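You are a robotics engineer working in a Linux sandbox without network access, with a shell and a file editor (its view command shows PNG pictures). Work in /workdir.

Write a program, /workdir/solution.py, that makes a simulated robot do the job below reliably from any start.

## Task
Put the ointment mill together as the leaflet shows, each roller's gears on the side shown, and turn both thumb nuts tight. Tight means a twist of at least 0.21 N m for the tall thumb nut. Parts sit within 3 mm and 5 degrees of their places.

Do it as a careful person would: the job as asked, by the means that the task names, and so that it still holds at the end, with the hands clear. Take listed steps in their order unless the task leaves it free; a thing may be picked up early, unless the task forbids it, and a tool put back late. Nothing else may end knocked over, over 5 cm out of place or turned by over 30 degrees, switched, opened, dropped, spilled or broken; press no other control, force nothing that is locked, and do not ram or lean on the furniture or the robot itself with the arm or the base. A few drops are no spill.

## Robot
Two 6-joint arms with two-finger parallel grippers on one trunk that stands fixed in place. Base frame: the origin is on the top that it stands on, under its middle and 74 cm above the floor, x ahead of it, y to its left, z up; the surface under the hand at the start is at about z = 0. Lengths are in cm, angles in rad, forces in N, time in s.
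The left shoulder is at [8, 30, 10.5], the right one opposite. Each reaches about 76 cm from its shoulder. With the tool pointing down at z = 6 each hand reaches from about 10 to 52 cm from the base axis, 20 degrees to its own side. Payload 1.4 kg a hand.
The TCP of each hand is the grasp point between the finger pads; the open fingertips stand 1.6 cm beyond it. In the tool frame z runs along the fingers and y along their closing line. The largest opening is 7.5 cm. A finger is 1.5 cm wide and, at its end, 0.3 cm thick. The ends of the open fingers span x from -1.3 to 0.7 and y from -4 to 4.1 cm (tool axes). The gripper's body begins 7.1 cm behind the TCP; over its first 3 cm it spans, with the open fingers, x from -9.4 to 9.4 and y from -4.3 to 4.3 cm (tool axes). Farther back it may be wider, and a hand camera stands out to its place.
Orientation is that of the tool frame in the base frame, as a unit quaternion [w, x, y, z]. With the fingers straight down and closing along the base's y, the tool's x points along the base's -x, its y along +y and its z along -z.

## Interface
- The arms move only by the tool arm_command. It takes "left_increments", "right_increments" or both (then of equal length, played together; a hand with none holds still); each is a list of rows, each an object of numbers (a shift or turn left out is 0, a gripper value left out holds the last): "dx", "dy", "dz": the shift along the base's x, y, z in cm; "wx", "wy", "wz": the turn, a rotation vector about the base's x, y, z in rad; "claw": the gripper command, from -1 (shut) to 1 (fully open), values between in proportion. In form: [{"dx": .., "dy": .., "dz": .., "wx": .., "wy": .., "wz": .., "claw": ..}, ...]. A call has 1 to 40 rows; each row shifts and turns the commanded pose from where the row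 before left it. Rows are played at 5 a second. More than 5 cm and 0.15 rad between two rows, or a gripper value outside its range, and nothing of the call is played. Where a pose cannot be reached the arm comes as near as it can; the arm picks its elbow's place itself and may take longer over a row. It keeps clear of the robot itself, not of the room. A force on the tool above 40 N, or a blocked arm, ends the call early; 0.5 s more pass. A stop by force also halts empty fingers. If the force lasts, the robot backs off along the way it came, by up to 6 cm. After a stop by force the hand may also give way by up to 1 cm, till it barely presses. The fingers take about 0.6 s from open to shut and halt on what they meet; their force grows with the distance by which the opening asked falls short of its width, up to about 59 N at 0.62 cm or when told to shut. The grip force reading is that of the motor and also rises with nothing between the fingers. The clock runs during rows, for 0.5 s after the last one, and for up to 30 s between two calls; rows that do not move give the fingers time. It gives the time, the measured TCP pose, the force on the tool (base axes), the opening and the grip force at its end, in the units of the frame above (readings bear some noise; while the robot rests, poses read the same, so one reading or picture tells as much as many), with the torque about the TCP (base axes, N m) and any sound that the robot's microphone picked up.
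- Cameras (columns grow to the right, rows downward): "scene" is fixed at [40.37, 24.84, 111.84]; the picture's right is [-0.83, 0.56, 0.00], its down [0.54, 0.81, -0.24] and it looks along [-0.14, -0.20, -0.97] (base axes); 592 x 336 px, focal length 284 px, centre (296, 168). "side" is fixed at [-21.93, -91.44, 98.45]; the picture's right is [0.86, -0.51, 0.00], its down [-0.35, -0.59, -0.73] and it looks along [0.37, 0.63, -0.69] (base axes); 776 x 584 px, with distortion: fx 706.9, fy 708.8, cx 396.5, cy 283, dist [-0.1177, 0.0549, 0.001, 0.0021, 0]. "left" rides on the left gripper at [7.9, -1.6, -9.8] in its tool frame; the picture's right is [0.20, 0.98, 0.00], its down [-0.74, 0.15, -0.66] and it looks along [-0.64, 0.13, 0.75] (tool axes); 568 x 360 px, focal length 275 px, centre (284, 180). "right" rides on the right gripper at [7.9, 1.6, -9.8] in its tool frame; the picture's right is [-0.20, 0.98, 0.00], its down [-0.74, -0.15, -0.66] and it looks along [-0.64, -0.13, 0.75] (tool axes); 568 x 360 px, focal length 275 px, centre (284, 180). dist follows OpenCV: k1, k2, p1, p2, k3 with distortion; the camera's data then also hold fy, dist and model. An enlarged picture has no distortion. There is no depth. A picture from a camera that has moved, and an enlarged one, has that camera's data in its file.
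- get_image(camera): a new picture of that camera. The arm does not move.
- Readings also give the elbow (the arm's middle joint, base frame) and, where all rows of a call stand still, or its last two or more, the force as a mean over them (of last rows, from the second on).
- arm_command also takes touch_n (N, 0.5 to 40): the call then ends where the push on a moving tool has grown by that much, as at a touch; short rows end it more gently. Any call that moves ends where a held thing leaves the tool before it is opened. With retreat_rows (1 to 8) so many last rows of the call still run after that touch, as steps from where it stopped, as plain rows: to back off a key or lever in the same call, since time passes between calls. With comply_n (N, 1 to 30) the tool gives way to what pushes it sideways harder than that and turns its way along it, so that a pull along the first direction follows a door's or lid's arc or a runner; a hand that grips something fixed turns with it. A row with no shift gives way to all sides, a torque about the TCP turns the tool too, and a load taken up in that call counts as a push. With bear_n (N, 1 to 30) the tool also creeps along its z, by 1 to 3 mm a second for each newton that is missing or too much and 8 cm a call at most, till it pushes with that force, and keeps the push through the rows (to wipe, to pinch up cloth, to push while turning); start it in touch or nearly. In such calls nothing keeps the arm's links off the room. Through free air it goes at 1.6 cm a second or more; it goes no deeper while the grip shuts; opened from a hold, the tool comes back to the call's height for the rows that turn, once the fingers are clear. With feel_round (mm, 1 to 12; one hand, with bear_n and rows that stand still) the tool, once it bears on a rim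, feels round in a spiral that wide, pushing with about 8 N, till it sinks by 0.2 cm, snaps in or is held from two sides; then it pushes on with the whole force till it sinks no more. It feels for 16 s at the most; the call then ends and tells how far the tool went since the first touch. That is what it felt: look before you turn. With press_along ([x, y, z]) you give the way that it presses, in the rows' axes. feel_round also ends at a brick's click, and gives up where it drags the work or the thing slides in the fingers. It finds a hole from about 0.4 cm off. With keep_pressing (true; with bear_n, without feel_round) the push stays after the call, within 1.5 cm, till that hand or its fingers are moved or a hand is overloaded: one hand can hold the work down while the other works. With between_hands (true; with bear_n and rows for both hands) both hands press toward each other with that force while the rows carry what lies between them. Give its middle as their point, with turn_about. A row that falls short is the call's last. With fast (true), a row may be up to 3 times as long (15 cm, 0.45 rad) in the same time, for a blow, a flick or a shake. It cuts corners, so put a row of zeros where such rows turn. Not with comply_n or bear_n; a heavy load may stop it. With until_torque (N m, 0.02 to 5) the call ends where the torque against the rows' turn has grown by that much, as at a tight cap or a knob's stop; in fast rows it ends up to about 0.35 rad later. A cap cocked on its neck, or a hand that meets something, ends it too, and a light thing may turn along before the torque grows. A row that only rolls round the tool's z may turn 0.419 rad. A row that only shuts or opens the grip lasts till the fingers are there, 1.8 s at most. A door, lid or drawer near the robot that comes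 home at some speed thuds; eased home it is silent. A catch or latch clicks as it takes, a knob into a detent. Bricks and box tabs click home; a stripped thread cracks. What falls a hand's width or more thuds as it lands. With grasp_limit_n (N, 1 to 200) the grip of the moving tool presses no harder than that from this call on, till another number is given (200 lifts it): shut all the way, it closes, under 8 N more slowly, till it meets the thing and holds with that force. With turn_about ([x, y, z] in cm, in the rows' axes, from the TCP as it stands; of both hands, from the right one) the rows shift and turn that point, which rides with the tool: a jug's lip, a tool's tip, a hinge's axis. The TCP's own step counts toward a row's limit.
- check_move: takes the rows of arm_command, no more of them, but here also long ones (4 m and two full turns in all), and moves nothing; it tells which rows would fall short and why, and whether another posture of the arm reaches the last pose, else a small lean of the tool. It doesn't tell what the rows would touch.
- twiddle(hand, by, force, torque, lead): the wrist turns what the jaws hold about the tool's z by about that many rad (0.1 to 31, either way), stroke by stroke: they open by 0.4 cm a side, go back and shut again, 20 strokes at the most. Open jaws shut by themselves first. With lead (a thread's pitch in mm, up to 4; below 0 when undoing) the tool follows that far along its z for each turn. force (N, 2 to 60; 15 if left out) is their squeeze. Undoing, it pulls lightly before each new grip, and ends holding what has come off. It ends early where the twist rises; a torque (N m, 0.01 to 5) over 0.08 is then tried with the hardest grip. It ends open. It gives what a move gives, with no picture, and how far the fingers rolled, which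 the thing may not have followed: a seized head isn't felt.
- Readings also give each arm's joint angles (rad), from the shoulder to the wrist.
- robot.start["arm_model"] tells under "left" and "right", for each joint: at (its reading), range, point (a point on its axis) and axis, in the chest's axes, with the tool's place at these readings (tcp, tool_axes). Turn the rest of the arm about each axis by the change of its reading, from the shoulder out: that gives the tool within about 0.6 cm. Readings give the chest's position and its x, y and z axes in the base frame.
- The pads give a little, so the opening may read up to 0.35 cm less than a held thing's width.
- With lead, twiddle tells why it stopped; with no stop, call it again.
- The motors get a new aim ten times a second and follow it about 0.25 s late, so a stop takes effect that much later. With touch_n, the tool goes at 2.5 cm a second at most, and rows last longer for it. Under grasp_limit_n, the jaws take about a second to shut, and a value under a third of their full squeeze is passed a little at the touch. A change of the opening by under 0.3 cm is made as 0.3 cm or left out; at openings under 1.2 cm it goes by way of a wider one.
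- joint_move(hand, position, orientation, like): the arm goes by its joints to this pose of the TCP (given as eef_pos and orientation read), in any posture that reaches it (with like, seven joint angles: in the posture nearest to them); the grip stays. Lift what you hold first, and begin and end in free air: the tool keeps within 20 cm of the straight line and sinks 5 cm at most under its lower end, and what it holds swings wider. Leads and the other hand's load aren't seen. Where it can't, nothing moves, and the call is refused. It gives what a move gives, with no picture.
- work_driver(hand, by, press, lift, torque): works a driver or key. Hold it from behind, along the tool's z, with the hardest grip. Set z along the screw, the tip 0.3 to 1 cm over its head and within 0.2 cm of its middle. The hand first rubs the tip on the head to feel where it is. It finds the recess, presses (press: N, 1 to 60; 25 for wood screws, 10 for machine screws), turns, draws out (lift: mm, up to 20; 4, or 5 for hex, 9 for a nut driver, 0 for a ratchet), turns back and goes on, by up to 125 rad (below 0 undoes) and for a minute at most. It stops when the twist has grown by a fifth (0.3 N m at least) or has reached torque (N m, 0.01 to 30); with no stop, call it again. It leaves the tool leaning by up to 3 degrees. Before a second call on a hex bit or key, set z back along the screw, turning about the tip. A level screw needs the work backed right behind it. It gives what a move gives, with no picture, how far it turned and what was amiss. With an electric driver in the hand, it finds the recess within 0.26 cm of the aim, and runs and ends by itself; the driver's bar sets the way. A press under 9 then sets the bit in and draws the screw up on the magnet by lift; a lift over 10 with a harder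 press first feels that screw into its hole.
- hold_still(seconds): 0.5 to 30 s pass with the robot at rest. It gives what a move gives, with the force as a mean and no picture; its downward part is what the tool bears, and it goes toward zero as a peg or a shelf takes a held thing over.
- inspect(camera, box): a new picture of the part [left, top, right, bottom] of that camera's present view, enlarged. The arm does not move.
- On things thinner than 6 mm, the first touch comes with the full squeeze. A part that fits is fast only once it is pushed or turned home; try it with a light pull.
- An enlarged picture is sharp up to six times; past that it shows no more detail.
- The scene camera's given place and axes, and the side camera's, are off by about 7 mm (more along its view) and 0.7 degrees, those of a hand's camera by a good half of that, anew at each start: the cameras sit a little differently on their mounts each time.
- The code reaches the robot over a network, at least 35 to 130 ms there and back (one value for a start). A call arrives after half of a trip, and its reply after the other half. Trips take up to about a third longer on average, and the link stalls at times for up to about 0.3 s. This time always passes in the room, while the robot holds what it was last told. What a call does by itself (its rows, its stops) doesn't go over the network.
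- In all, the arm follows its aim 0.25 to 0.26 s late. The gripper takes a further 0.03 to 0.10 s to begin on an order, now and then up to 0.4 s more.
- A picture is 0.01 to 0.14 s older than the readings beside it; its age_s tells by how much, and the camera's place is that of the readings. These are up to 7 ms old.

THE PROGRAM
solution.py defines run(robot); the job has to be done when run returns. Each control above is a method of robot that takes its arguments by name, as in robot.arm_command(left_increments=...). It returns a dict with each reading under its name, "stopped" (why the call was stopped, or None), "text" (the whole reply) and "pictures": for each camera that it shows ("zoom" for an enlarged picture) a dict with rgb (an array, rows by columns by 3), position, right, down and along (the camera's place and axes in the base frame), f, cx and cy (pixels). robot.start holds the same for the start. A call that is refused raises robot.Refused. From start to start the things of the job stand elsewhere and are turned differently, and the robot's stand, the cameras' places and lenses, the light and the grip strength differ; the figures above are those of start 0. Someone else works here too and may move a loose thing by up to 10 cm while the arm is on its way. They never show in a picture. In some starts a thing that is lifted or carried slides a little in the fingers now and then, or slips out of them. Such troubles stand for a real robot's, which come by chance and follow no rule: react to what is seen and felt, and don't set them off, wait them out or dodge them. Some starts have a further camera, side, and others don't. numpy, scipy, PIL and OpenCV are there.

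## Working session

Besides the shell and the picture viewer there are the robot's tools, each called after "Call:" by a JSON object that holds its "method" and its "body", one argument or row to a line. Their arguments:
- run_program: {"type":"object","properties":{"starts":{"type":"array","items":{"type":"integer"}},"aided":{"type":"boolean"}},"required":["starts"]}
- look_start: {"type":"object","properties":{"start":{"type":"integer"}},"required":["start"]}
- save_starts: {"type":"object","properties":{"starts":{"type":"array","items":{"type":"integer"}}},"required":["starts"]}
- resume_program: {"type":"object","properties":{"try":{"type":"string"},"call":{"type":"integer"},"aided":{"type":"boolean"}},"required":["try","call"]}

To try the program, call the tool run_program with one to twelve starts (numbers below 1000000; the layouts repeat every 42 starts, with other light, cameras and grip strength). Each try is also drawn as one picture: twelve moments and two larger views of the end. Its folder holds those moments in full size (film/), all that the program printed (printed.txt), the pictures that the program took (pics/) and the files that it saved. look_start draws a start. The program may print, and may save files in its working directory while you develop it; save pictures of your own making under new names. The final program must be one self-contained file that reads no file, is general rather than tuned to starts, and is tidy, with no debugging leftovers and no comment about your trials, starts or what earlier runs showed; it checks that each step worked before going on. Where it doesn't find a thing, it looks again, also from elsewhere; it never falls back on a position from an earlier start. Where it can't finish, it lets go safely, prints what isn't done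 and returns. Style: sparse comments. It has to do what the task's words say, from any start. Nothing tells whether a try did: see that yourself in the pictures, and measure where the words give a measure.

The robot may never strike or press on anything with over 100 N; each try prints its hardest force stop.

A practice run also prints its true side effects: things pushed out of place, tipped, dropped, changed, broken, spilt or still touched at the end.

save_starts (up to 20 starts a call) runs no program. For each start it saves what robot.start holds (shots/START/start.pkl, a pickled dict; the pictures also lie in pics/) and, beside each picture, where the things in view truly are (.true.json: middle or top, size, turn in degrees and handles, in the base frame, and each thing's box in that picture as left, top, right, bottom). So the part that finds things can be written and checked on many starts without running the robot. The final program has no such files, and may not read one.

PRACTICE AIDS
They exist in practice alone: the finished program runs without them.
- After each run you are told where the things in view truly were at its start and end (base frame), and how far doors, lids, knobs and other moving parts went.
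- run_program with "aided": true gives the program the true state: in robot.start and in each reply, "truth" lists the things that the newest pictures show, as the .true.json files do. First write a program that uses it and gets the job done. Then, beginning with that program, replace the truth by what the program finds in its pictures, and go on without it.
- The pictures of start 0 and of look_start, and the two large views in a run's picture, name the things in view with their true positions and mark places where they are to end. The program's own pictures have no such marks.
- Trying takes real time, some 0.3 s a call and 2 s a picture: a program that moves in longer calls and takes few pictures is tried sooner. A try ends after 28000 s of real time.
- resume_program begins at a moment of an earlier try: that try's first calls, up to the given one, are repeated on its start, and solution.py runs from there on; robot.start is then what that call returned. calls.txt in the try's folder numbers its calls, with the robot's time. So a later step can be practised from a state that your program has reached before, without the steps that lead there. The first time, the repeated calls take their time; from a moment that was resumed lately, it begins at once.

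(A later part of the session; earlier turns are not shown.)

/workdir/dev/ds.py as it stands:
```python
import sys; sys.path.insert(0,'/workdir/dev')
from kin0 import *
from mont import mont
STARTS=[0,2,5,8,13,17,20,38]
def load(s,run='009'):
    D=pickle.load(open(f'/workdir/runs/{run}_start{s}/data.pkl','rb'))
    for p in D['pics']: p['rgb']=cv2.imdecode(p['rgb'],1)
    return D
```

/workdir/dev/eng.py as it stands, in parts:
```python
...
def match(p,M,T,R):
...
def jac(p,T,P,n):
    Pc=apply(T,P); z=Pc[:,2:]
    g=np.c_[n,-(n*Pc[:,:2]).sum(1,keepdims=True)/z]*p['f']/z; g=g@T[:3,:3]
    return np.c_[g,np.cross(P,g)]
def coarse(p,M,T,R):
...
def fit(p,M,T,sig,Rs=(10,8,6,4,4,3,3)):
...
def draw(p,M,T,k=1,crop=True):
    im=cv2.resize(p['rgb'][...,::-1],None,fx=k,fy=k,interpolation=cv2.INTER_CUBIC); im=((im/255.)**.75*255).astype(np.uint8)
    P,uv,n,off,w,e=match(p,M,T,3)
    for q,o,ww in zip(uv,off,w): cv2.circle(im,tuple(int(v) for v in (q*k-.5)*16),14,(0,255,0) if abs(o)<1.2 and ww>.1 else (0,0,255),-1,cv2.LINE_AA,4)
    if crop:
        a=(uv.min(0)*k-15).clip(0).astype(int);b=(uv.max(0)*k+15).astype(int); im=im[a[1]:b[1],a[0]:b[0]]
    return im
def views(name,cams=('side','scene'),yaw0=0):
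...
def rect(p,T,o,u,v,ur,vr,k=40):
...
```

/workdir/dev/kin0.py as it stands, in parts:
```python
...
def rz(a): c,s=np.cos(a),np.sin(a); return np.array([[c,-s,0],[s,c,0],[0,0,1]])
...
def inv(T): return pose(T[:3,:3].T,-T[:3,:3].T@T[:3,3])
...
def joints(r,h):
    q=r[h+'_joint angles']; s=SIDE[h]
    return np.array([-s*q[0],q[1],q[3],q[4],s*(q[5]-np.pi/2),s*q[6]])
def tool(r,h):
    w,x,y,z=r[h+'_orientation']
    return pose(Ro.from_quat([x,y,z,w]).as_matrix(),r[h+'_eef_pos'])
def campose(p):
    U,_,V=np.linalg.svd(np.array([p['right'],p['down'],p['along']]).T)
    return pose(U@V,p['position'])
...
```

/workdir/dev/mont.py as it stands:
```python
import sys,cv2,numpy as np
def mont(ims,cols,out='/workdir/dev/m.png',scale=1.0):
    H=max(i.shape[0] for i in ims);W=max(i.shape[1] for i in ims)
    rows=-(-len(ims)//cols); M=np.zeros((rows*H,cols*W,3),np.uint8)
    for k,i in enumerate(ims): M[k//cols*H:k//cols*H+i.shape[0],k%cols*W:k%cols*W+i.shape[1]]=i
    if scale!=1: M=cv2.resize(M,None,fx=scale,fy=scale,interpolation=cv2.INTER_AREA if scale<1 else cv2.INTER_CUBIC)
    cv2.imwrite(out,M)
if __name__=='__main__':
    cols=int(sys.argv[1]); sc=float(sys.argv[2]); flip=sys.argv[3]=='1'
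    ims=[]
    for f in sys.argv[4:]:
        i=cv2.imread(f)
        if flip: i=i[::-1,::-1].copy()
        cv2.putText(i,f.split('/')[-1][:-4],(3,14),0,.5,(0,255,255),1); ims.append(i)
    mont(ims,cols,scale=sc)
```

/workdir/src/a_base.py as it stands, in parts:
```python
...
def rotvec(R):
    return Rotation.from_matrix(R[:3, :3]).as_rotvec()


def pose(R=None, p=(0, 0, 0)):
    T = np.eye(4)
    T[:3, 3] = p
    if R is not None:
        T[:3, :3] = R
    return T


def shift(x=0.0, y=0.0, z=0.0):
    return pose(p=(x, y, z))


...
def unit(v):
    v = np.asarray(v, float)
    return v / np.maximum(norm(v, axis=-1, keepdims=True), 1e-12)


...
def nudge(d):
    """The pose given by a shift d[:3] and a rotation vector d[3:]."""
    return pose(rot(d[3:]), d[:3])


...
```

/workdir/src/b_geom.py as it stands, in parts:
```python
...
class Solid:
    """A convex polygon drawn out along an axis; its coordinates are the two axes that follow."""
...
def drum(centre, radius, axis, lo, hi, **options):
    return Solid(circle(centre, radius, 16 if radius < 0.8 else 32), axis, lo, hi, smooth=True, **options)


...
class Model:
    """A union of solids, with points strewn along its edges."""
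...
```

```bash
cd /workdir/dev; cat > m2.py <<'E'
from eng import *
M=Model([box((-10.1,10.1),(-8.5,8.5),(0,2.4),bevel=.3)]+[drum((-7.45,s*6.45),.28,2,2.4,4.1) for s in (1,-1)]+[drum((4.7,s*6.25),.28,2,11.5,14.3) for s in (1,-1)]+[box((-4,9),(s*5.6,s*7),(2.4,9),drawn=False) for s in (1,-1)])
ims=[]
for p in views('frame',('side',),90):
    if p['s'] not in (5,38): continue
    T,sc=coarse(p,M,p['T'],75); T,q=fit(p,M,T,[1,1,1,.01,.01,.01]); print(p['s'],sc,q)
    ims+=[draw(p,M,T,1,False),rect(p,T,(0,-7 if p['s']==5 else 7,0),EX,EZ,(-8,11),(0,15))]
mont(ims,2)
E
python3 m2.py
```

```text
5 0.3113914438619231 0.6
38 0.43108149678672597 0.7714285714285715
```

View /workdir/dev/m.png

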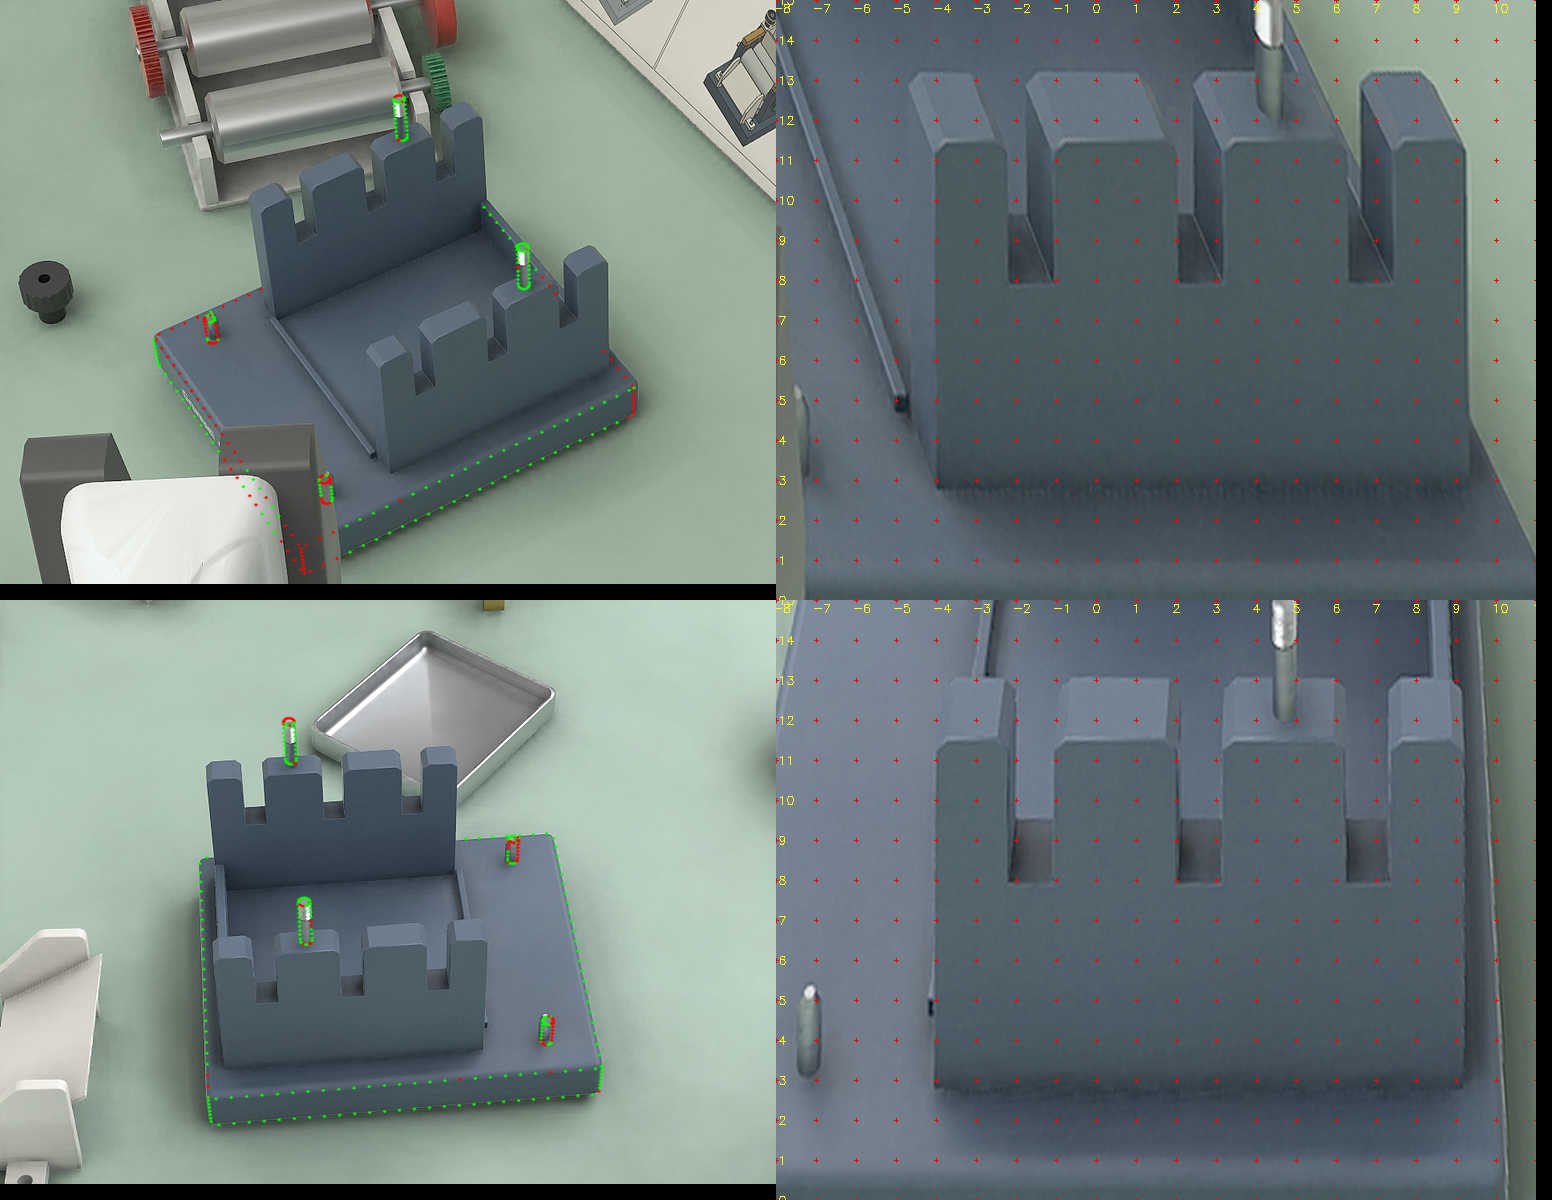

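```bash
cd /workdir/dev; cat > pf.py <<'E'
from eng import *
from scipy.spatial import cKDTree
from types import SimpleNamespace as NS
def parfit(build,par,V,fixed=(),its=(8,6,4,3,3,3),minq=.35,sig=(1,1,1,.012,.012,.015),show=None,co=True):
    keys=[k for k in par if k not in fixed]; M=build(NS(**par))
    for p in V:
        p['T0']=p['T']
        if co: p['T'],p['sc']=coarse(p,M,p['T'],90 if p['f']>2600 else 60)
        p['T0']=p['T']; p['T'],p['q']=fit(p,M,p['T'],sig)
    for R in its:
        M=build(NS(**par)); tree=cKDTree(np.c_[M.p,M.edge*.5]); dP=[]
        for k in keys:
            M2=build(NS(**{**par,k:par[k]+1e-4})); d,j=cKDTree(np.c_[M2.p,M2.edge*.5]).query(np.c_[M.p,M.edge*.5]); dP.append(np.where(d[:,None]<1e-3,(M2.p[j]-M.p)/1e-4,0))
        dP=np.array(dP); n=len(keys); U=[p for p in V if p['q']>minq]; N=n+6*len(U); H=np.zeros((N,N)); g=np.zeros(N); H[:n,:n]=np.eye(n)/.2**2
        for m,p in enumerate(U):
            P,uv,nn,off,w,e=match(p,M,p['T'],R); J=jac(p,p['T'],P,nn); j=tree.query(np.c_[P,e*.5])[1]
            J=np.c_[np.einsum('kij,ij->ik',dP[:,j],J[:,:3]),J]; ww=w/(1+(off/(R*.35))**2)/4; ix=np.r_[:n,n+6*m:n+6*m+6]
            H[np.ix_(ix,ix)]+=J.T@(J*ww[:,None]); g[ix]+=J.T@(ww*off); L=np.diag(1/np.array(sig)**2); H[np.ix_(ix[n:],ix[n:])]+=L; g[ix[n:]]+=L@gap(p['T'],p['T0'])
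        d=np.linalg.solve(H,g)
        for k,v in zip(keys,d): par[k]+=v
        for m,p in enumerate(U): p['T']=p['T']@nudge(d[n+6*m:n+6*m+6])
        M=build(NS(**par))
        for p in V: p['q']=fit(p,M,p['T'],sig,(3,))[1]
    sd=np.sqrt(np.diag(np.linalg.inv(H)))
    print(', '.join(f'{k}={par[k]:.3f}({s*1000:.0f})' for k,s in zip(keys,sd))); print([round(float(p['q']),2) for p in V])
    return M
S=(1,-1)
def frame(a):
    so=[box((-a.L,a.L),(-a.W,a.W),(a.z0,a.h),bevel=.3)]
    for s in S:
        so+=[drum((a.px,s*a.py),a.pr,2,a.h,a.pz,bevel=.15),drum((a.sx,s*a.sy),a.sr,2,a.top,a.sz,bevel=.15)]
        so.append(box((a.x0,a.x1),(s*a.yi,s*a.yo),(a.h,a.sb)))
        xs=[a.x0]+[a.c+i*a.pitch+k*a.sw for i in (-1,0,1) for k in (-1,1)]+[a.x1]
        for l,r in zip(xs[::2],xs[1::2]):
            so.append(Solid([(a.sb,l),(a.sb,r),(a.top-a.ch,r),(a.top,r-a.ch),(a.top,l+a.ch),(a.top-a.ch,l)],1,s*a.yi,s*a.yo,bevel=.06))
    so+=[box((a.r0,a.r1),(-a.ry,a.ry),(a.h,a.rz)),box((a.b0,a.b1),(-a.yi,a.yi),(a.h,a.bz))]
    return Model(so)
def bar(a):
    so=[box((-a.L,a.L),(-a.W,a.W),(a.zb,a.top),bevel=.06)]+[box((a.c+i*a.pitch-a.lw,a.c+i*a.pitch+a.lw),(-a.ly,a.ly),(0,a.zb),bevel=.06) for i in (-1,0,1)]
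    return Model(so,rim((a.hx,0),a.hr,a.top),step=.2)
def hopper(a):
    so=[]
    for s in S: so+=[box((s*a.xi,s*a.xo),(-a.yo,a.yo),(0,a.top)),box((-a.xi,a.xi),(s*a.yi,s*a.yo),(0,a.top)),box((-a.tw,a.tw),(s*a.yo,s*a.L),(a.t0,a.t1))]
    return Model(so,rim((0,a.hy),a.hr,a.t1)+rim((0,-a.hy),a.hr,a.t1),step=.2)
def nut(a):
    return Model([drum((0,0),a.r1,2,0,a.z1),drum((0,0),a.r2,2,a.z1,a.z2,bevel=.08)],rim((0,0),a.hr,a.z2),step=.2)
def rounded(x,y,r,n=4):
    return [(sx*(x-r)+r*np.cos(t),sy*(y-r)+r*np.sin(t)) for k,(sx,sy) in enumerate(((1,1),(-1,1),(-1,-1),(1,-1))) for t in (k+np.arange(n+1)/n)*PI/2]
def pan(a):
    return Model([Solid(rounded(a.L,a.W,a.r),2,a.z0,a.top,bevel=.08)])
if __name__=='__main__':
    ims=[]
    for name,y0,b,par,fx in [('frame',90,frame,dict(L=10.1,W=8.5,z0=0.05,h=2.4,px=-7.35,py=6.45,pr=.28,pz=4.0,sx=4.7,sy=6.2,sr=.28,sz=14.25,top=11.3,x0=-4,x1=9.2,yi=5.5,yo=6.9,sb=7.7,c=2.6,pitch=4.2,sw=.55,ch=.3,r0=-4.1,r1=-3.8,ry=5,rz=2.7,b0=8.8,b1=9.2,bz=3.8),()),
      ('bar',90,bar,dict(L=6.2,W=.7,zb=2.5,top=3.6,c=0,pitch=4.2,lw=.45,ly=.55,hx=2.1,hr=.38),()),
      ('hopper',90,hopper,dict(xi=1.9,xo=2.2,yi=4.5,yo=4.8,top=3.8,tw=1.1,L=7.4,t0=2.2,t1=2.6,hy=6.2,hr=.38),()),
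      ('nut',0,nut,dict(r1=.7,z1=1.7,r2=1.35,z2=2.9,hr=.3),()),
      ('pan',90,pan,dict(L=6.1,W=5.3,r=.8,z0=.1,top=1.8),('top',))]:
        V=views(name,yaw0=y0); print(name); M=parfit(b,par,V,fx)
        W=sorted([p for p in V if p['tag'][0]=='side'],key=lambda p:-p['q'])
        ims+=[draw(W[0],M,W[0]['T'],{'nut':3,'frame':1,'pan':1}.get(name,1.3))]
        if name=='bar': ims+=[rect(W[0],W[0]['T'],(0,.55*np.sign(inv(W[0]['T'])[1,3]),0),EX,EZ,(-7,7),(-1,6))]
    mont(ims,3)
E
time python3 pf.py
```

```text
frame
L=10.065(21), W=8.519(18), z0=0.198(75), h=2.630(73), px=-7.365(18), py=6.438(16), pr=0.219(6), pz=4.123(74), sx=4.621(16), sy=6.241(15), sr=0.282(5), sz=14.098(70), top=11.254(69), x0=-4.074(13), x1=9.139(21), yi=5.558(12), yo=6.958(15), sb=7.780(71), c=2.523(11), pitch=4.207(9), sw=0.547(3), ch=0.291(6), r0=-4.291(14), r1=-3.982(16), ry=5.274(38), rz=2.707(76), b0=8.668(23), b1=9.144(25), bz=3.780(86)
[0.89, 0.62, 0.9, 0.82, 0.76, 0.81, 0.81, 0.79, 0.83, 0.16, 0.89, 0.8, 0.86, 0.71, 0.81, 0.87]
bar
L=6.192(10), W=0.714(2), zb=2.410(13), top=3.594(14), c=0.005(6), pitch=4.194(7), lw=0.488(3), ly=0.690(5), hx=2.095(8), hr=0.377(5)
[0.92, 0.87, 0.85, 0.91, 0.87, 0.97, 0.95, 0.99, 0.8, 0.92, 0.88, 0.93, 1.0, 0.95, 0.93, 0.96, 0.88, 0.78, 0.21, 0.93, 1.0, 0.98, 0.41, 0.91, 0.86, 1.0, 0.06, 0.05, 0.94, 0.85, 0.89, 0.94]
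hopper
xi=1.861(5), xo=2.190(5), yi=4.461(10), yo=4.791(10), top=3.660(12), tw=1.202(4), L=7.409(16), t0=2.365(14), t1=2.376(10), hy=6.260(14), hr=0.397(5)
[0.94, 0.91, 0.92, 0.93, 0.88, 0.88, 0.97, 0.94, 0.95, 0.94, 0.94, 0.19, 0.94, 0.83, 0.95, 0.95]
nut
r1=0.734(8), z1=1.578(20), r2=1.379(4), z2=2.891(18), hr=0.328(4)
[0.9, 0.9, 0.92, 0.77, 0.9, 0.84, 0.91, 0.88, 0.94, 0.94, 0.95, 0.94, 0.88, 0.92, 0.92, 0.9, 0.87, 0.88, 0.9, 0.91, 0.89, 0.95, 0.88, 0.89, 0.98, 0.92, 0.89, 0.53, 0.91, 0.4, 0.87, 0.98]
pan
L=6.084(15), W=5.287(13), r=0.712(26), z0=0.194(22)
[0.76, 0.32, 0.83, 0.7, 0.74, 0.78, 0.93, 0.44, 0.7, 0.16, 0.95, 0.6, 0.8, 0.23, 0.9, 0.52]
real	0m39.271s
user	0m51.229s
sys	0m1.126s
```

View /workdir/dev/m.png

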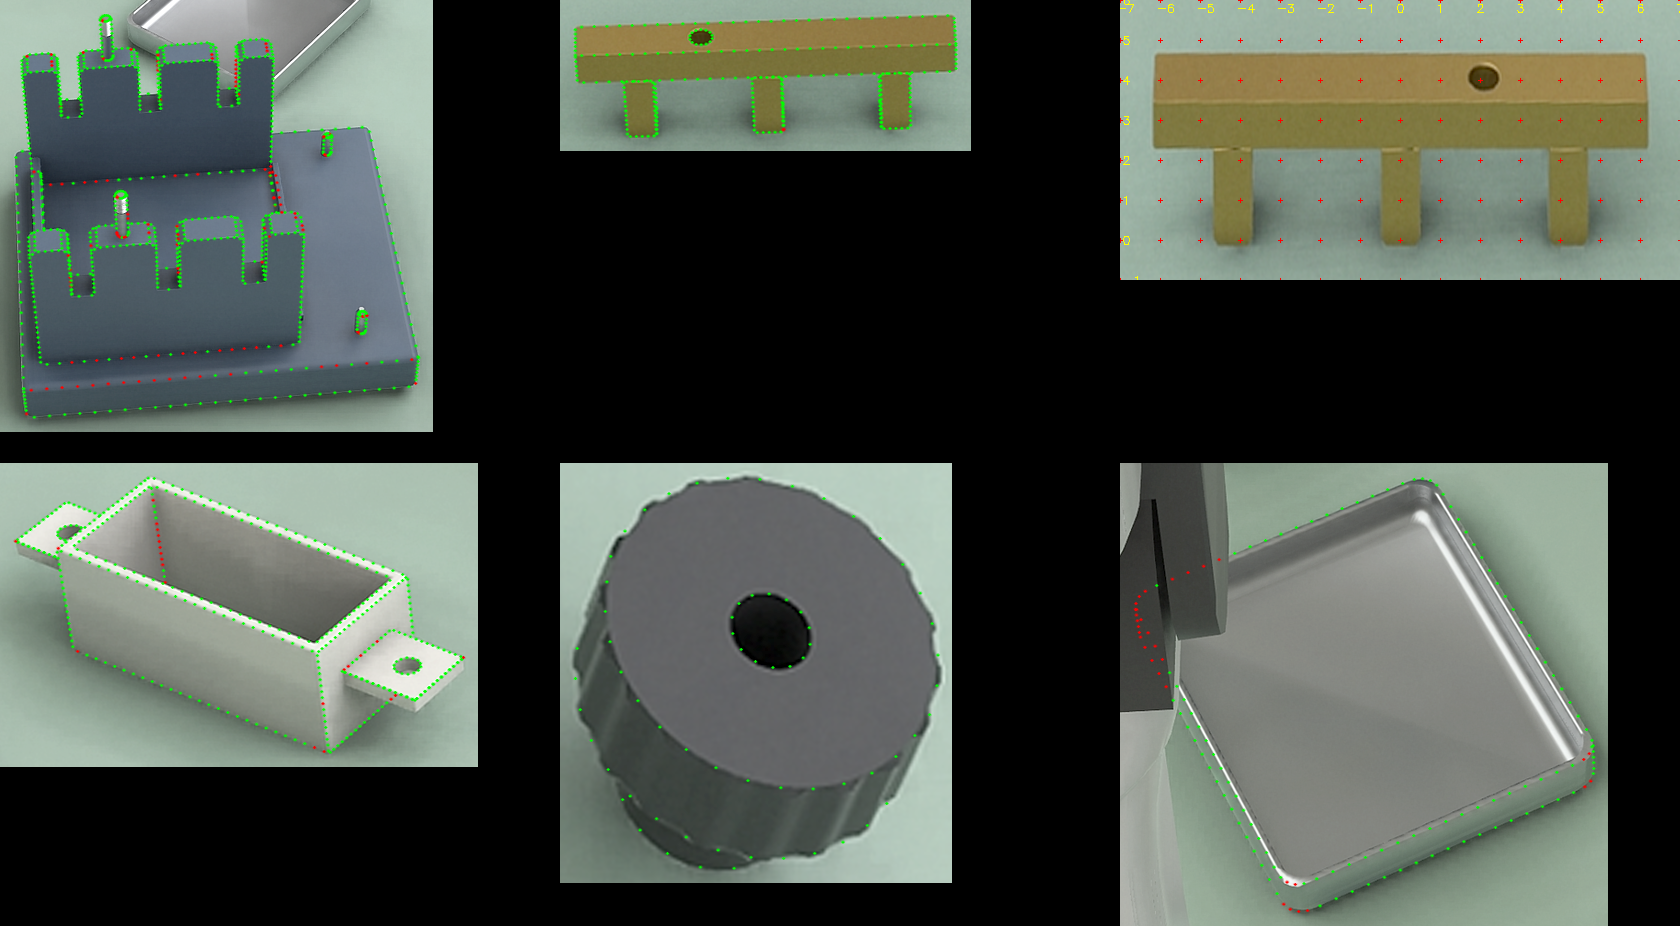

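```bash
cd /workdir/dev; cat > pf2.py <<'E'
from pf import *
def chute(a):
    so=[]
    for s in S:
        so+=[Solid([(0,a.x0),(0,a.x1),(a.top,a.x1),(a.top,a.xm),(a.zf,a.x0)],1,s*a.yi,s*a.yo,bevel=.1),box((a.t0,a.t1),(s*a.yo,s*a.L),(0,a.th),bevel=.06)]
    n=unit([a.bz1-a.bz0,a.bx0-a.bx1])*a.bt
    so.append(Solid([(a.bz0,a.bx0),(a.bz1,a.bx1),(a.bz1+n[1],a.bx1+n[0]),(a.bz0+n[1],a.bx0+n[0])],1,-a.yi,a.yi))
    return Model(so,rim((a.hx,a.hy),a.hr,a.th)+rim((a.hx,-a.hy),a.hr,a.th),step=.2)
def rack(a):
    so=[box((-a.W,a.W),(-a.L,a.L),(0,a.h),bevel=.1)]
    ys=[a.c+i*a.pitch for i in (-1,0,1)]
    for y in ys: so+=[drum((y,a.z),a.R,0,-a.B,a.B,bevel=.25)]
    so+=[drum((ys[0],a.z),a.r,0,-a.e,a.e),drum((ys[1],a.z),a.r,0,-a.e,a.w0),drum((ys[2],a.z),a.r,0,-a.e,a.e)]
    so+=[drum((ys[0],a.z),a.gs,0,a.g0,a.g1),drum((ys[2],a.z),a.gs,0,-a.g0,-a.g1),drum((ys[2],a.z),a.gb,0,a.g0,a.g1),drum((ys[1],a.z),a.gb,0,-a.g0,-a.g1),drum((ys[1],a.z),a.wr,0,a.w0,a.w1,bevel=.2)]
    for s in S:
        so.append(box((s*a.xi,s*a.xo),(a.y0,a.y1),(a.h,a.sb)))
        q=[a.y0]+[y+k*a.sw for y in ys for k in (-1,1)]+[a.y1]
        so+=[box((s*a.xi,s*a.xo),(l,r),(a.sb,a.top)) for l,r in zip(q[::2],q[1::2])]
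    return Model(so)
if __name__=='__main__':
    ims=[]
    for name,y0,b,par,fx in [
      ('chute',90,chute,dict(x0=-2.9,x1=2.5,top=6.6,xm=.3,zf=3.6,yi=4.5,yo=5.1,t0=-1.2,t1=1,L=7.4,th=1,bz0=1.8,bx0=-2.7,bz1=5,bx1=2.7,bt=.3,hx=-.1,hy=6.45,hr=.38),()),
      ('rack',0,rack,dict(W=7,L=12.45,h=.4,c=-2.5,pitch=7.5,z=3.9,R=2,B=5.2,r=.45,e=8.3,w0=8.8,w1=10.1,gs=1.8,gb=2.55,g0=7.2,g1=8.2,wr=3.2,xi=5.6,xo=6.4,y0=-12,y1=7,sb=3.45,sw=.55,top=4.5),()),
      ('hopper',90,hopper,dict(xi=1.9,xo=2.2,yi=4.5,yo=4.8,top=3.7,tw=1.2,L=7.4,t0=1.9,t1=2.4,hy=6.25,hr=.38),())]:
        V=views(name,yaw0=y0); print(name); M=parfit(b,par,V,fx,minq=.25)
        W=sorted([p for p in V if p['tag'][0]=='side'],key=lambda p:-p['q'])
        if name=='chute':
            p=[p for p in W if p['s']==17][0]; ims+=[draw(W[0],M,W[0]['T'],1.3),rect(p,p['T'],(0,5.1*np.sign(inv(p['T'])[1,3]),0),EX,EZ,(-5,5),(-1,8),60)]
        if name=='rack':
            ims+=[draw(p,M,p['T'],1.2) for p in W if p['s'] in(38,0)]
    mont(ims,2)
E
time python3 pf2.py
```

```text
chute
x0=-2.812(69), x1=2.356(68), top=6.568(22), xm=0.042(69), zf=3.469(21), yi=4.599(9), yo=5.203(11), t0=-1.235(69), t1=0.925(69), L=7.406(15), th=0.814(13), bz0=1.585(16), bx0=-2.638(69), bz1=5.139(22), bx1=2.919(69), bt=0.216(10), hx=-0.237(69), hy=6.413(16), hr=0.371(7)
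[0.74, 0.63, 0.65, 0.78, 0.81, 0.79, 0.81, 0.67, 0.84, 0.61, 0.8, 0.64, 0.69, 0.69, 0.82, 0.66]
rack
W=7.006(14), L=12.436(24), h=0.137(21), c=-2.440(10), pitch=7.502(15), z=3.694(21), R=2.132(10), B=5.213(10), r=0.477(7), e=8.275(16), w0=8.866(17), w1=10.080(19), gs=1.637(10), gb=2.643(8), g0=7.232(13), g1=8.148(15), wr=3.174(10), xi=5.534(11), xo=6.651(12), y0=-12.077(28), y1=7.072(20), sb=3.261(151), sw=0.504(7), top=4.299(22)
[0.74, 0.71, 0.75, 0.76, 0.82, 0.74, 0.8, 0.67, 0.53, 0.34, 0.8, 0.43, 0.79, 0.7, 0.79, 0.81]
hopper
xi=1.860(5), xo=2.190(5), yi=4.460(10), yo=4.790(10), top=3.659(12), tw=1.198(4), L=7.402(15), t0=1.927(13), t1=2.375(10), hy=6.258(14), hr=0.397(4)
[0.95, 0.91, 0.91, 0.92, 0.89, 0.9, 0.98, 0.93, 0.94, 0.96, 0.92, 0.41, 0.93, 0.84, 0.95, 0.96]
real	0m51.466s
user	1m13.701s
sys	0m1.140s
```

View /workdir/dev/m.png

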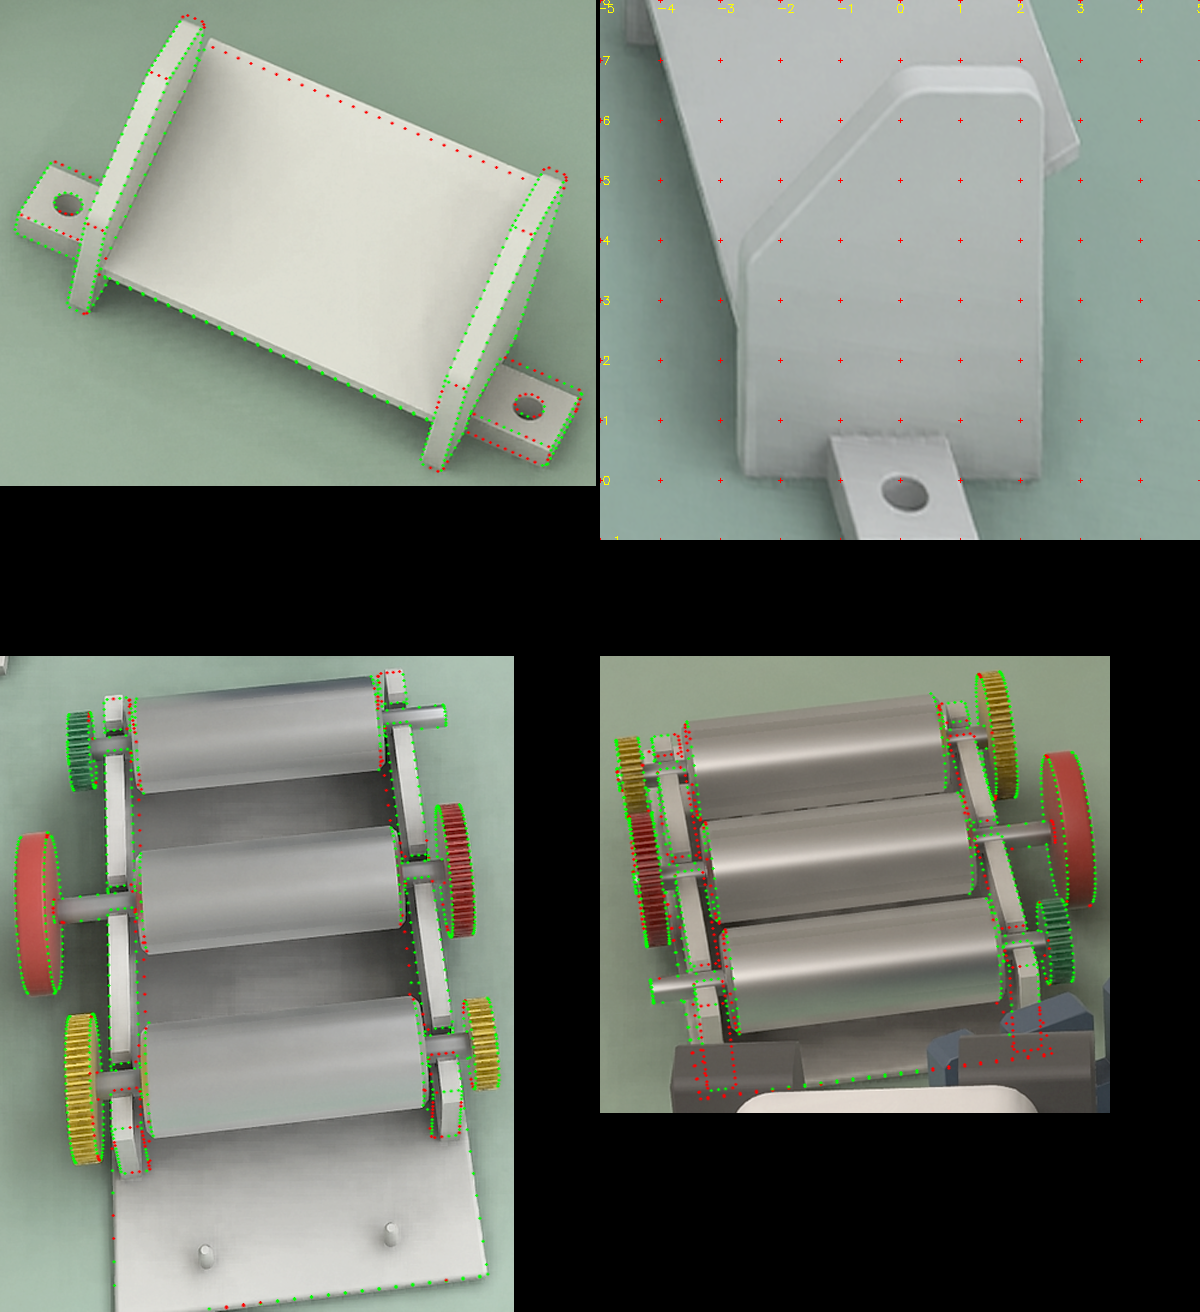

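```bash
cd /workdir/dev; cat > pf3.py <<'E'
from pf2 import *
def chute(a):
    so=[]
    for s in S:
        so+=[Solid([(0,a.x0),(0,a.x1),(a.top-a.c,a.x1),(a.top,a.x1-a.c),(a.top,a.xm),(a.zf,a.x0)],1,s*a.yi,s*a.yo,bevel=.08),box((a.t0,a.t1),(s*a.yo,s*a.L),(0,a.th),bevel=.06)]
    n=unit([a.bz1-a.bz0,a.bx0-a.bx1])*a.bt
    so.append(Solid([(a.bz0,a.bx0),(a.bz1,a.bx1),(a.bz1+n[1],a.bx1+n[0]),(a.bz0+n[1],a.bx0+n[0])],1,-a.yi,a.yi))
    return Model(so,rim((a.hx,a.hy),a.hr,a.th)+rim((a.hx,-a.hy),a.hr,a.th),step=.2)
ims=[]
for name,y0,b,par,fx in [
      ('chute',90,chute,dict(x0=-2.8,x1=2.2,top=6.55,c=.3,xm=-.2,zf=3.6,yi=4.6,yo=5.2,t0=-1.4,t1=.6,L=7.4,th=.8,bz0=1.7,bx0=-2.7,bz1=5.3,bx1=2.8,bt=.25,hx=-.4,hy=6.4,hr=.38),('hx',)),
      ('rack',0,rack,dict(W=7,L=12.45,h=.4,c=-2.45,pitch=7.5,z=3.9,R=2.08,B=5.2,r=.49,e=8.3,w0=8.9,w1=10.1,gs=1.65,gb=2.6,g0=7.25,g1=8.15,wr=3.2,xi=5.85,xo=6.65,y0=-12,y1=7,sb=3.4,sw=.55,top=4.5),('z','sb'))]:
        V=views(name,yaw0=y0); print(name); M=parfit(b,par,V,fx,minq=.25,its=(8,8,6,6,4,3,3))
        W=sorted([p for p in V if p['tag'][0]=='side'],key=lambda p:-p['q'])
        if name=='chute': ims+=[draw(p,M,p['T'],1.2) for p in W if p['s'] in(5,2,17)]
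mont(ims,3)
E
time python3 pf3.py
```

```text
chute
x0=-2.793(11), x1=2.200(11), top=6.564(18), c=0.257(13), xm=-0.107(15), zf=3.571(18), yi=4.600(9), yo=5.201(10), t0=-1.404(10), t1=0.604(10), L=7.397(15), th=0.749(10), bz0=1.631(14), bx0=-2.642(11), bz1=5.262(17), bx1=2.923(13), bt=0.187(9), hy=6.401(14), hr=0.375(6)
[0.91, 0.83, 0.85, 0.95, 0.92, 0.95, 0.94, 0.86, 0.94, 0.7, 0.91, 0.9, 0.89, 0.75, 0.95, 0.88]
rack
W=6.998(14), L=12.413(24), h=0.286(16), c=-2.450(10), pitch=7.509(14), R=2.128(9), B=5.226(10), r=0.482(6), e=8.283(16), w0=8.874(17), w1=10.088(19), gs=1.631(10), gb=2.641(8), g0=7.238(13), g1=8.156(15), wr=3.173(10), xi=5.856(11), xo=6.658(12), y0=-12.440(25), y1=7.278(20), sw=0.551(7), top=4.480(9)
[0.81, 0.76, 0.75, 0.81, 0.86, 0.81, 0.89, 0.75, 0.6, 0.34, 0.86, 0.46, 0.85, 0.76, 0.86, 0.84]
real	0m56.831s
user	1m9.252s
sys	0m0.828s
```

View /workdir/dev/m.png

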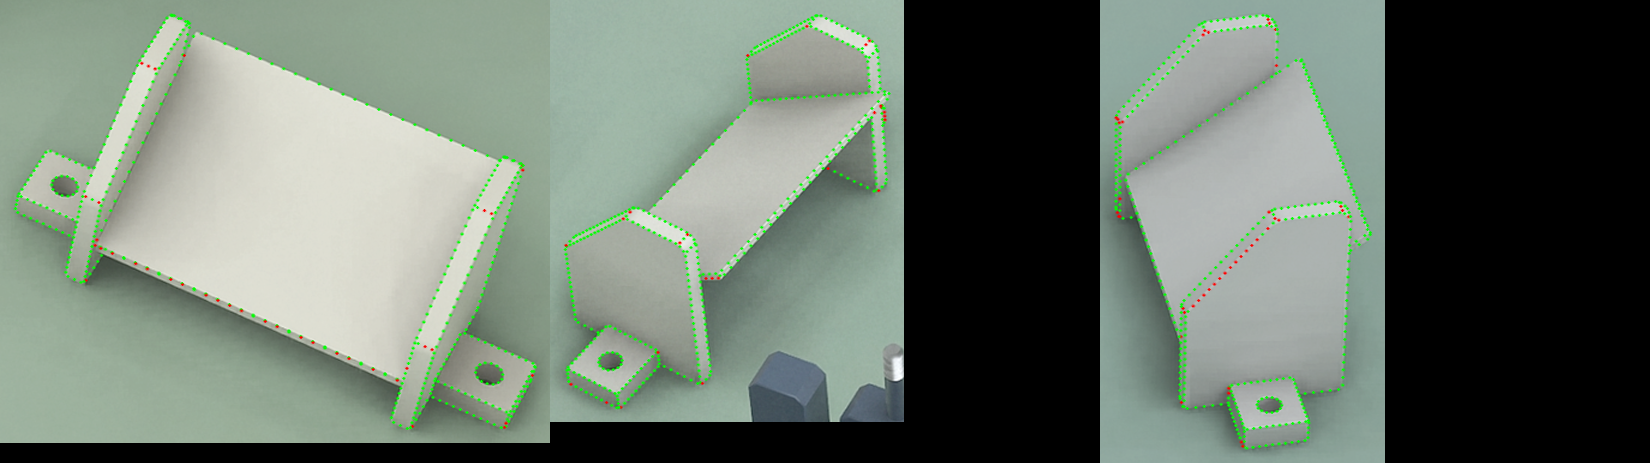

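```bash
cd /workdir/dev; cat > he.py <<'E'
import os; os.environ['OMP_NUM_THREADS']='1';os.environ['OPENBLAS_NUM_THREADS']='1'
from pf import *
M=frame(NS(L=10.08,W=8.5,z0=0.15,h=2.6,px=-7.4,py=6.4,pr=.26,pz=4.2,sx=4.6,sy=6.25,sr=.28,sz=14.15,top=11.25,x0=-4.1,x1=9.1,yi=5.55,yo=6.95,sb=7.77,c=2.5,pitch=4.2,sw=.55,ch=.3,r0=-4.3,r1=-4,ry=5.25,rz=2.85,b0=8.65,b1=9.1,bz=3.8))
out=[];ims=[]
for s in STARTS:
    D=load(s); F=[t['centre'] for t in D['truth'] if 'frame' in t['name']][0]; F=shift(F[0],F[1]); qs=[]
    for p in D['pics']:
        if p['tag'][0]!='hand': continue
        h=p['tag'][1]; C=campose(p); best=(0,)
        for a in (-.05,0,.05):
            T,sc=coarse(p,M,pose(rz(a))@inv(C)@F,36); T,q=fit(p,M,T,[2,2,2,.1,.1,.1],(10,10,8,8,6,4,4,3,3,2,2))
            if q>best[0]: best=(q,T)
        q,T=best; qs.append(round(float(q),2))
        out.append(dict(s=s,h=h,q=q,C=C,Ct=F@inv(T),a=joints(p['state'],h),tool=tool(p['state'],h),F=p['state'][h+'_ft_force']))
        if len(qs)==14 and s in (0,2,8): ims.append(draw(p,M,T,1,False))
    print(s,qs)
pickle.dump(out,open('he.pkl','wb')); mont(ims,3)
E
time python3 he.py
cat > he2.py <<'E'
from ds import *
O=pickle.load(open('he.pkl','rb'))
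for o in O:
    if o['s'] in(0,) and o['q']>.5:
        X=inv(o['tool'])@o['C']; Tt=o['Ct']@inv(X); D=inv(o['tool'])@Tt
        print(o['h'][0],round(o['q'],2),np.round(o['a'],2),'tcp base',np.round(Tt[:3,3]-o['tool'][:3,3],2),'rot base',np.round(np.degrees(rotvec(Tt[:3,:3]@o['tool'][:3,:3].T)),1),'tool',np.round(D[:3,3],2),np.round(np.degrees(rotvec(D[:3,:3])),1))
E
python3 he2.py
```

```text
0 [0.82, 0.79, 0.78, 0.81, 0.8, 0.87, 0.83, 0.82, 0.79, 0.85, 0.81, 0.85, 0.86, 0.88, 0.77, 0.8, 0.77]
2 [0.84, 0.81, 0.82, 0.9, 0.74, 0.84, 0.82, 0.87, 0.85, 0.85, 0.85, 0.81, 0.83, 0.83, 0.83, 0.84, 0.82]
5 [0.87, 0.86, 0.86, 0.87, 0.8, 0.87, 0.87, 0.89, 0.85, 0.92, 0.84, 0.88, 0.82, 0.84, 0.76, 0.79, 0.78]
8 [0.86, 0.85, 0.82, 0.84, 0.76, 0.86, 0.77, 0.81, 0.85, 0.83, 0.88, 0.85, 0.85, 0.81, 0.88, 0.88, 0.78, 0.79, 0.79]
13 [0.83, 0.84, 0.84, 0.83, 0.89, 0.84, 0.87, 0.83, 0.89, 0.86, 0.81, 0.81, 0.87, 0.87, 0.87, 0.79, 0.8]
17 [0.79, 0.8, 0.83, 0.84, 0.84, 0.85, 0.86, 0.86, 0.79, 0.79, 0.83, 0.82, 0.87, 0.81, 0.72]
20 [0.86, 0.76, 0.79, 0.8, 0.8, 0.82, 0.68, 0.81, 0.79, 0.78, 0.85, 0.79, 0.89, 0.87, 0.82, 0.88, 0.84, 0.86, 0.81]
38 [0.85, 0.83, 0.76, 0.8, 0.89, 0.77, 0.85, 0.83, 0.83, 0.86, 0.88, 0.86, 0.81, 0.85, 0.79, 0.8, 0.81, 0.79]
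l 0.82 [-0.81 -0.1   1.46  1.43 -0.02  0.35] tcp base [-0.34 -0.59 -0.15] rot base [-1.2 -0.7 -1.9] tool [ 0.1  -0.65  0.22] [ 1.4 -0.9  1.7]
l 0.79 [-0.98 -0.07  1.46  1.44  0.2   1.96] tcp base [-0.61 -0.25 -0.23] rot base [-0.9  0.1 -1.8] tool [0.54 0.43 0.04] [0.5 1.4 1.4]
l 0.78 [-0.61 -0.06  1.46  1.45 -0.16  1.32] tcp base [-0.28 -0.23 -0.05] rot base [-1.3 -1.2 -1.7] tool [0.36 0.02 0.07] [1.7 0.5 1.8]
l 0.81 [-0.94 -0.04  1.46  1.44  0.16  1.96] tcp base [-0.7  -0.29 -0.25] rot base [-1.   0.1 -2. ] tool [0.61 0.51 0.07] [0.5 1.5 1.6]
l 0.8 [-0.89  0.    1.44  1.44  0.11  0.88] tcp base [-0.41 -0.46 -0.26] rot base [-1.  -0.4 -1.9] tool [ 0.47 -0.43  0.21] [ 1.5 -0.1  1.6]
l 0.87 [-0.65 -0.14  1.48  1.44 -0.15  0.84] tcp base [-0.3  -0.39 -0.08] rot base [-1.2 -1.3 -1.9] tool [ 0.38 -0.29  0.15] [ 1.6 -0.4  1.9]
l 0.83 [-0.47 -0.12  1.51  1.45 -0.33  0.35] tcp base [-0.19 -0.38 -0.01] rot base [-1.5 -1.9 -1.7] tool [ 0.14 -0.37  0.15] [ 1.5 -1.4  2.2]
l 0.82 [-1.03 -0.02  1.47  1.44  0.25  1.95] tcp base [-0.7  -0.25 -0.33] rot base [-0.8  0.2 -1.9] tool [0.63 0.5  0.09] [0.5 1.3 1.5]
l 0.79 [-0.54 -0.02  1.46  1.45 -0.25  0.79] tcp base [-0.18 -0.29 -0.11] rot base [-1.4 -1.6 -1.7] tool [ 0.24 -0.19  0.19] [ 1.7 -0.6  2. ]
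l 0.85 [-0.61 -0.21  1.51  1.44 -0.22  0.81] tcp base [-0.27 -0.34  0.02] rot base [-1.2 -1.5 -1.6] tool [ 0.33 -0.28  0.06] [ 1.6 -0.6  1.9]
l 0.81 [-0.84 -0.05  1.5   1.44  0.   -1.5 ] tcp base [-0.59 -0.79 -0.27] rot base [-1.1 -0.2 -1.7] tool [-0.97  0.05  0.31] [-0.9 -1.   1.5]
l 0.85 [-1.13 -0.06  1.51  1.44  0.35  1.83] tcp base [-0.67 -0.26 -0.38] rot base [-0.5  0.5 -1.7] tool [0.73 0.34 0.09] [0.4 1.2 1.3]
r 0.86 [ 0.9   0.15  1.19  1.44  0.1  -0.73] tcp base [-0.54  0.74  0.05] rot base [ 1.4 -1.6  0.3] tool [0.4  0.81 0.13] [-1.2 -1.6 -0.6]
r 0.88 [ 1.05  0.21  1.2   1.44 -0.08  1.46] tcp base [-0.91  1.15  0.01] rot base [ 2.4 -0.5  0.5] tool [-1.42 -0.37  0.05] [ 2.2 -1.1 -0. ]
r 0.77 [ 0.52  0.32  1.23  1.46  0.54 -1.63] tcp base [-0.47  0.12  0.05] rot base [ 1.2 -1.5  0.6] tool [ 0.31 -0.36  0.09] [-1.4  0.5 -1.4]
r 0.8 [ 0.76  0.25  1.19  1.45  0.27 -1.19] tcp base [-0.43  0.46 -0.05] rot base [ 1.2 -1.   0.5] tool [0.55 0.21 0.22] [-1.5 -0.3 -0.8]
r 0.77 [ 0.91  0.24  1.17  1.44  0.09 -0.52] tcp base [-0.47  0.77 -0.08] rot base [ 1.4 -1.4  0.1] tool [0.17 0.86 0.24] [-0.8 -1.7 -0.3]
real	0m48.368s
user	0m45.432s
sys	0m0.707s
```

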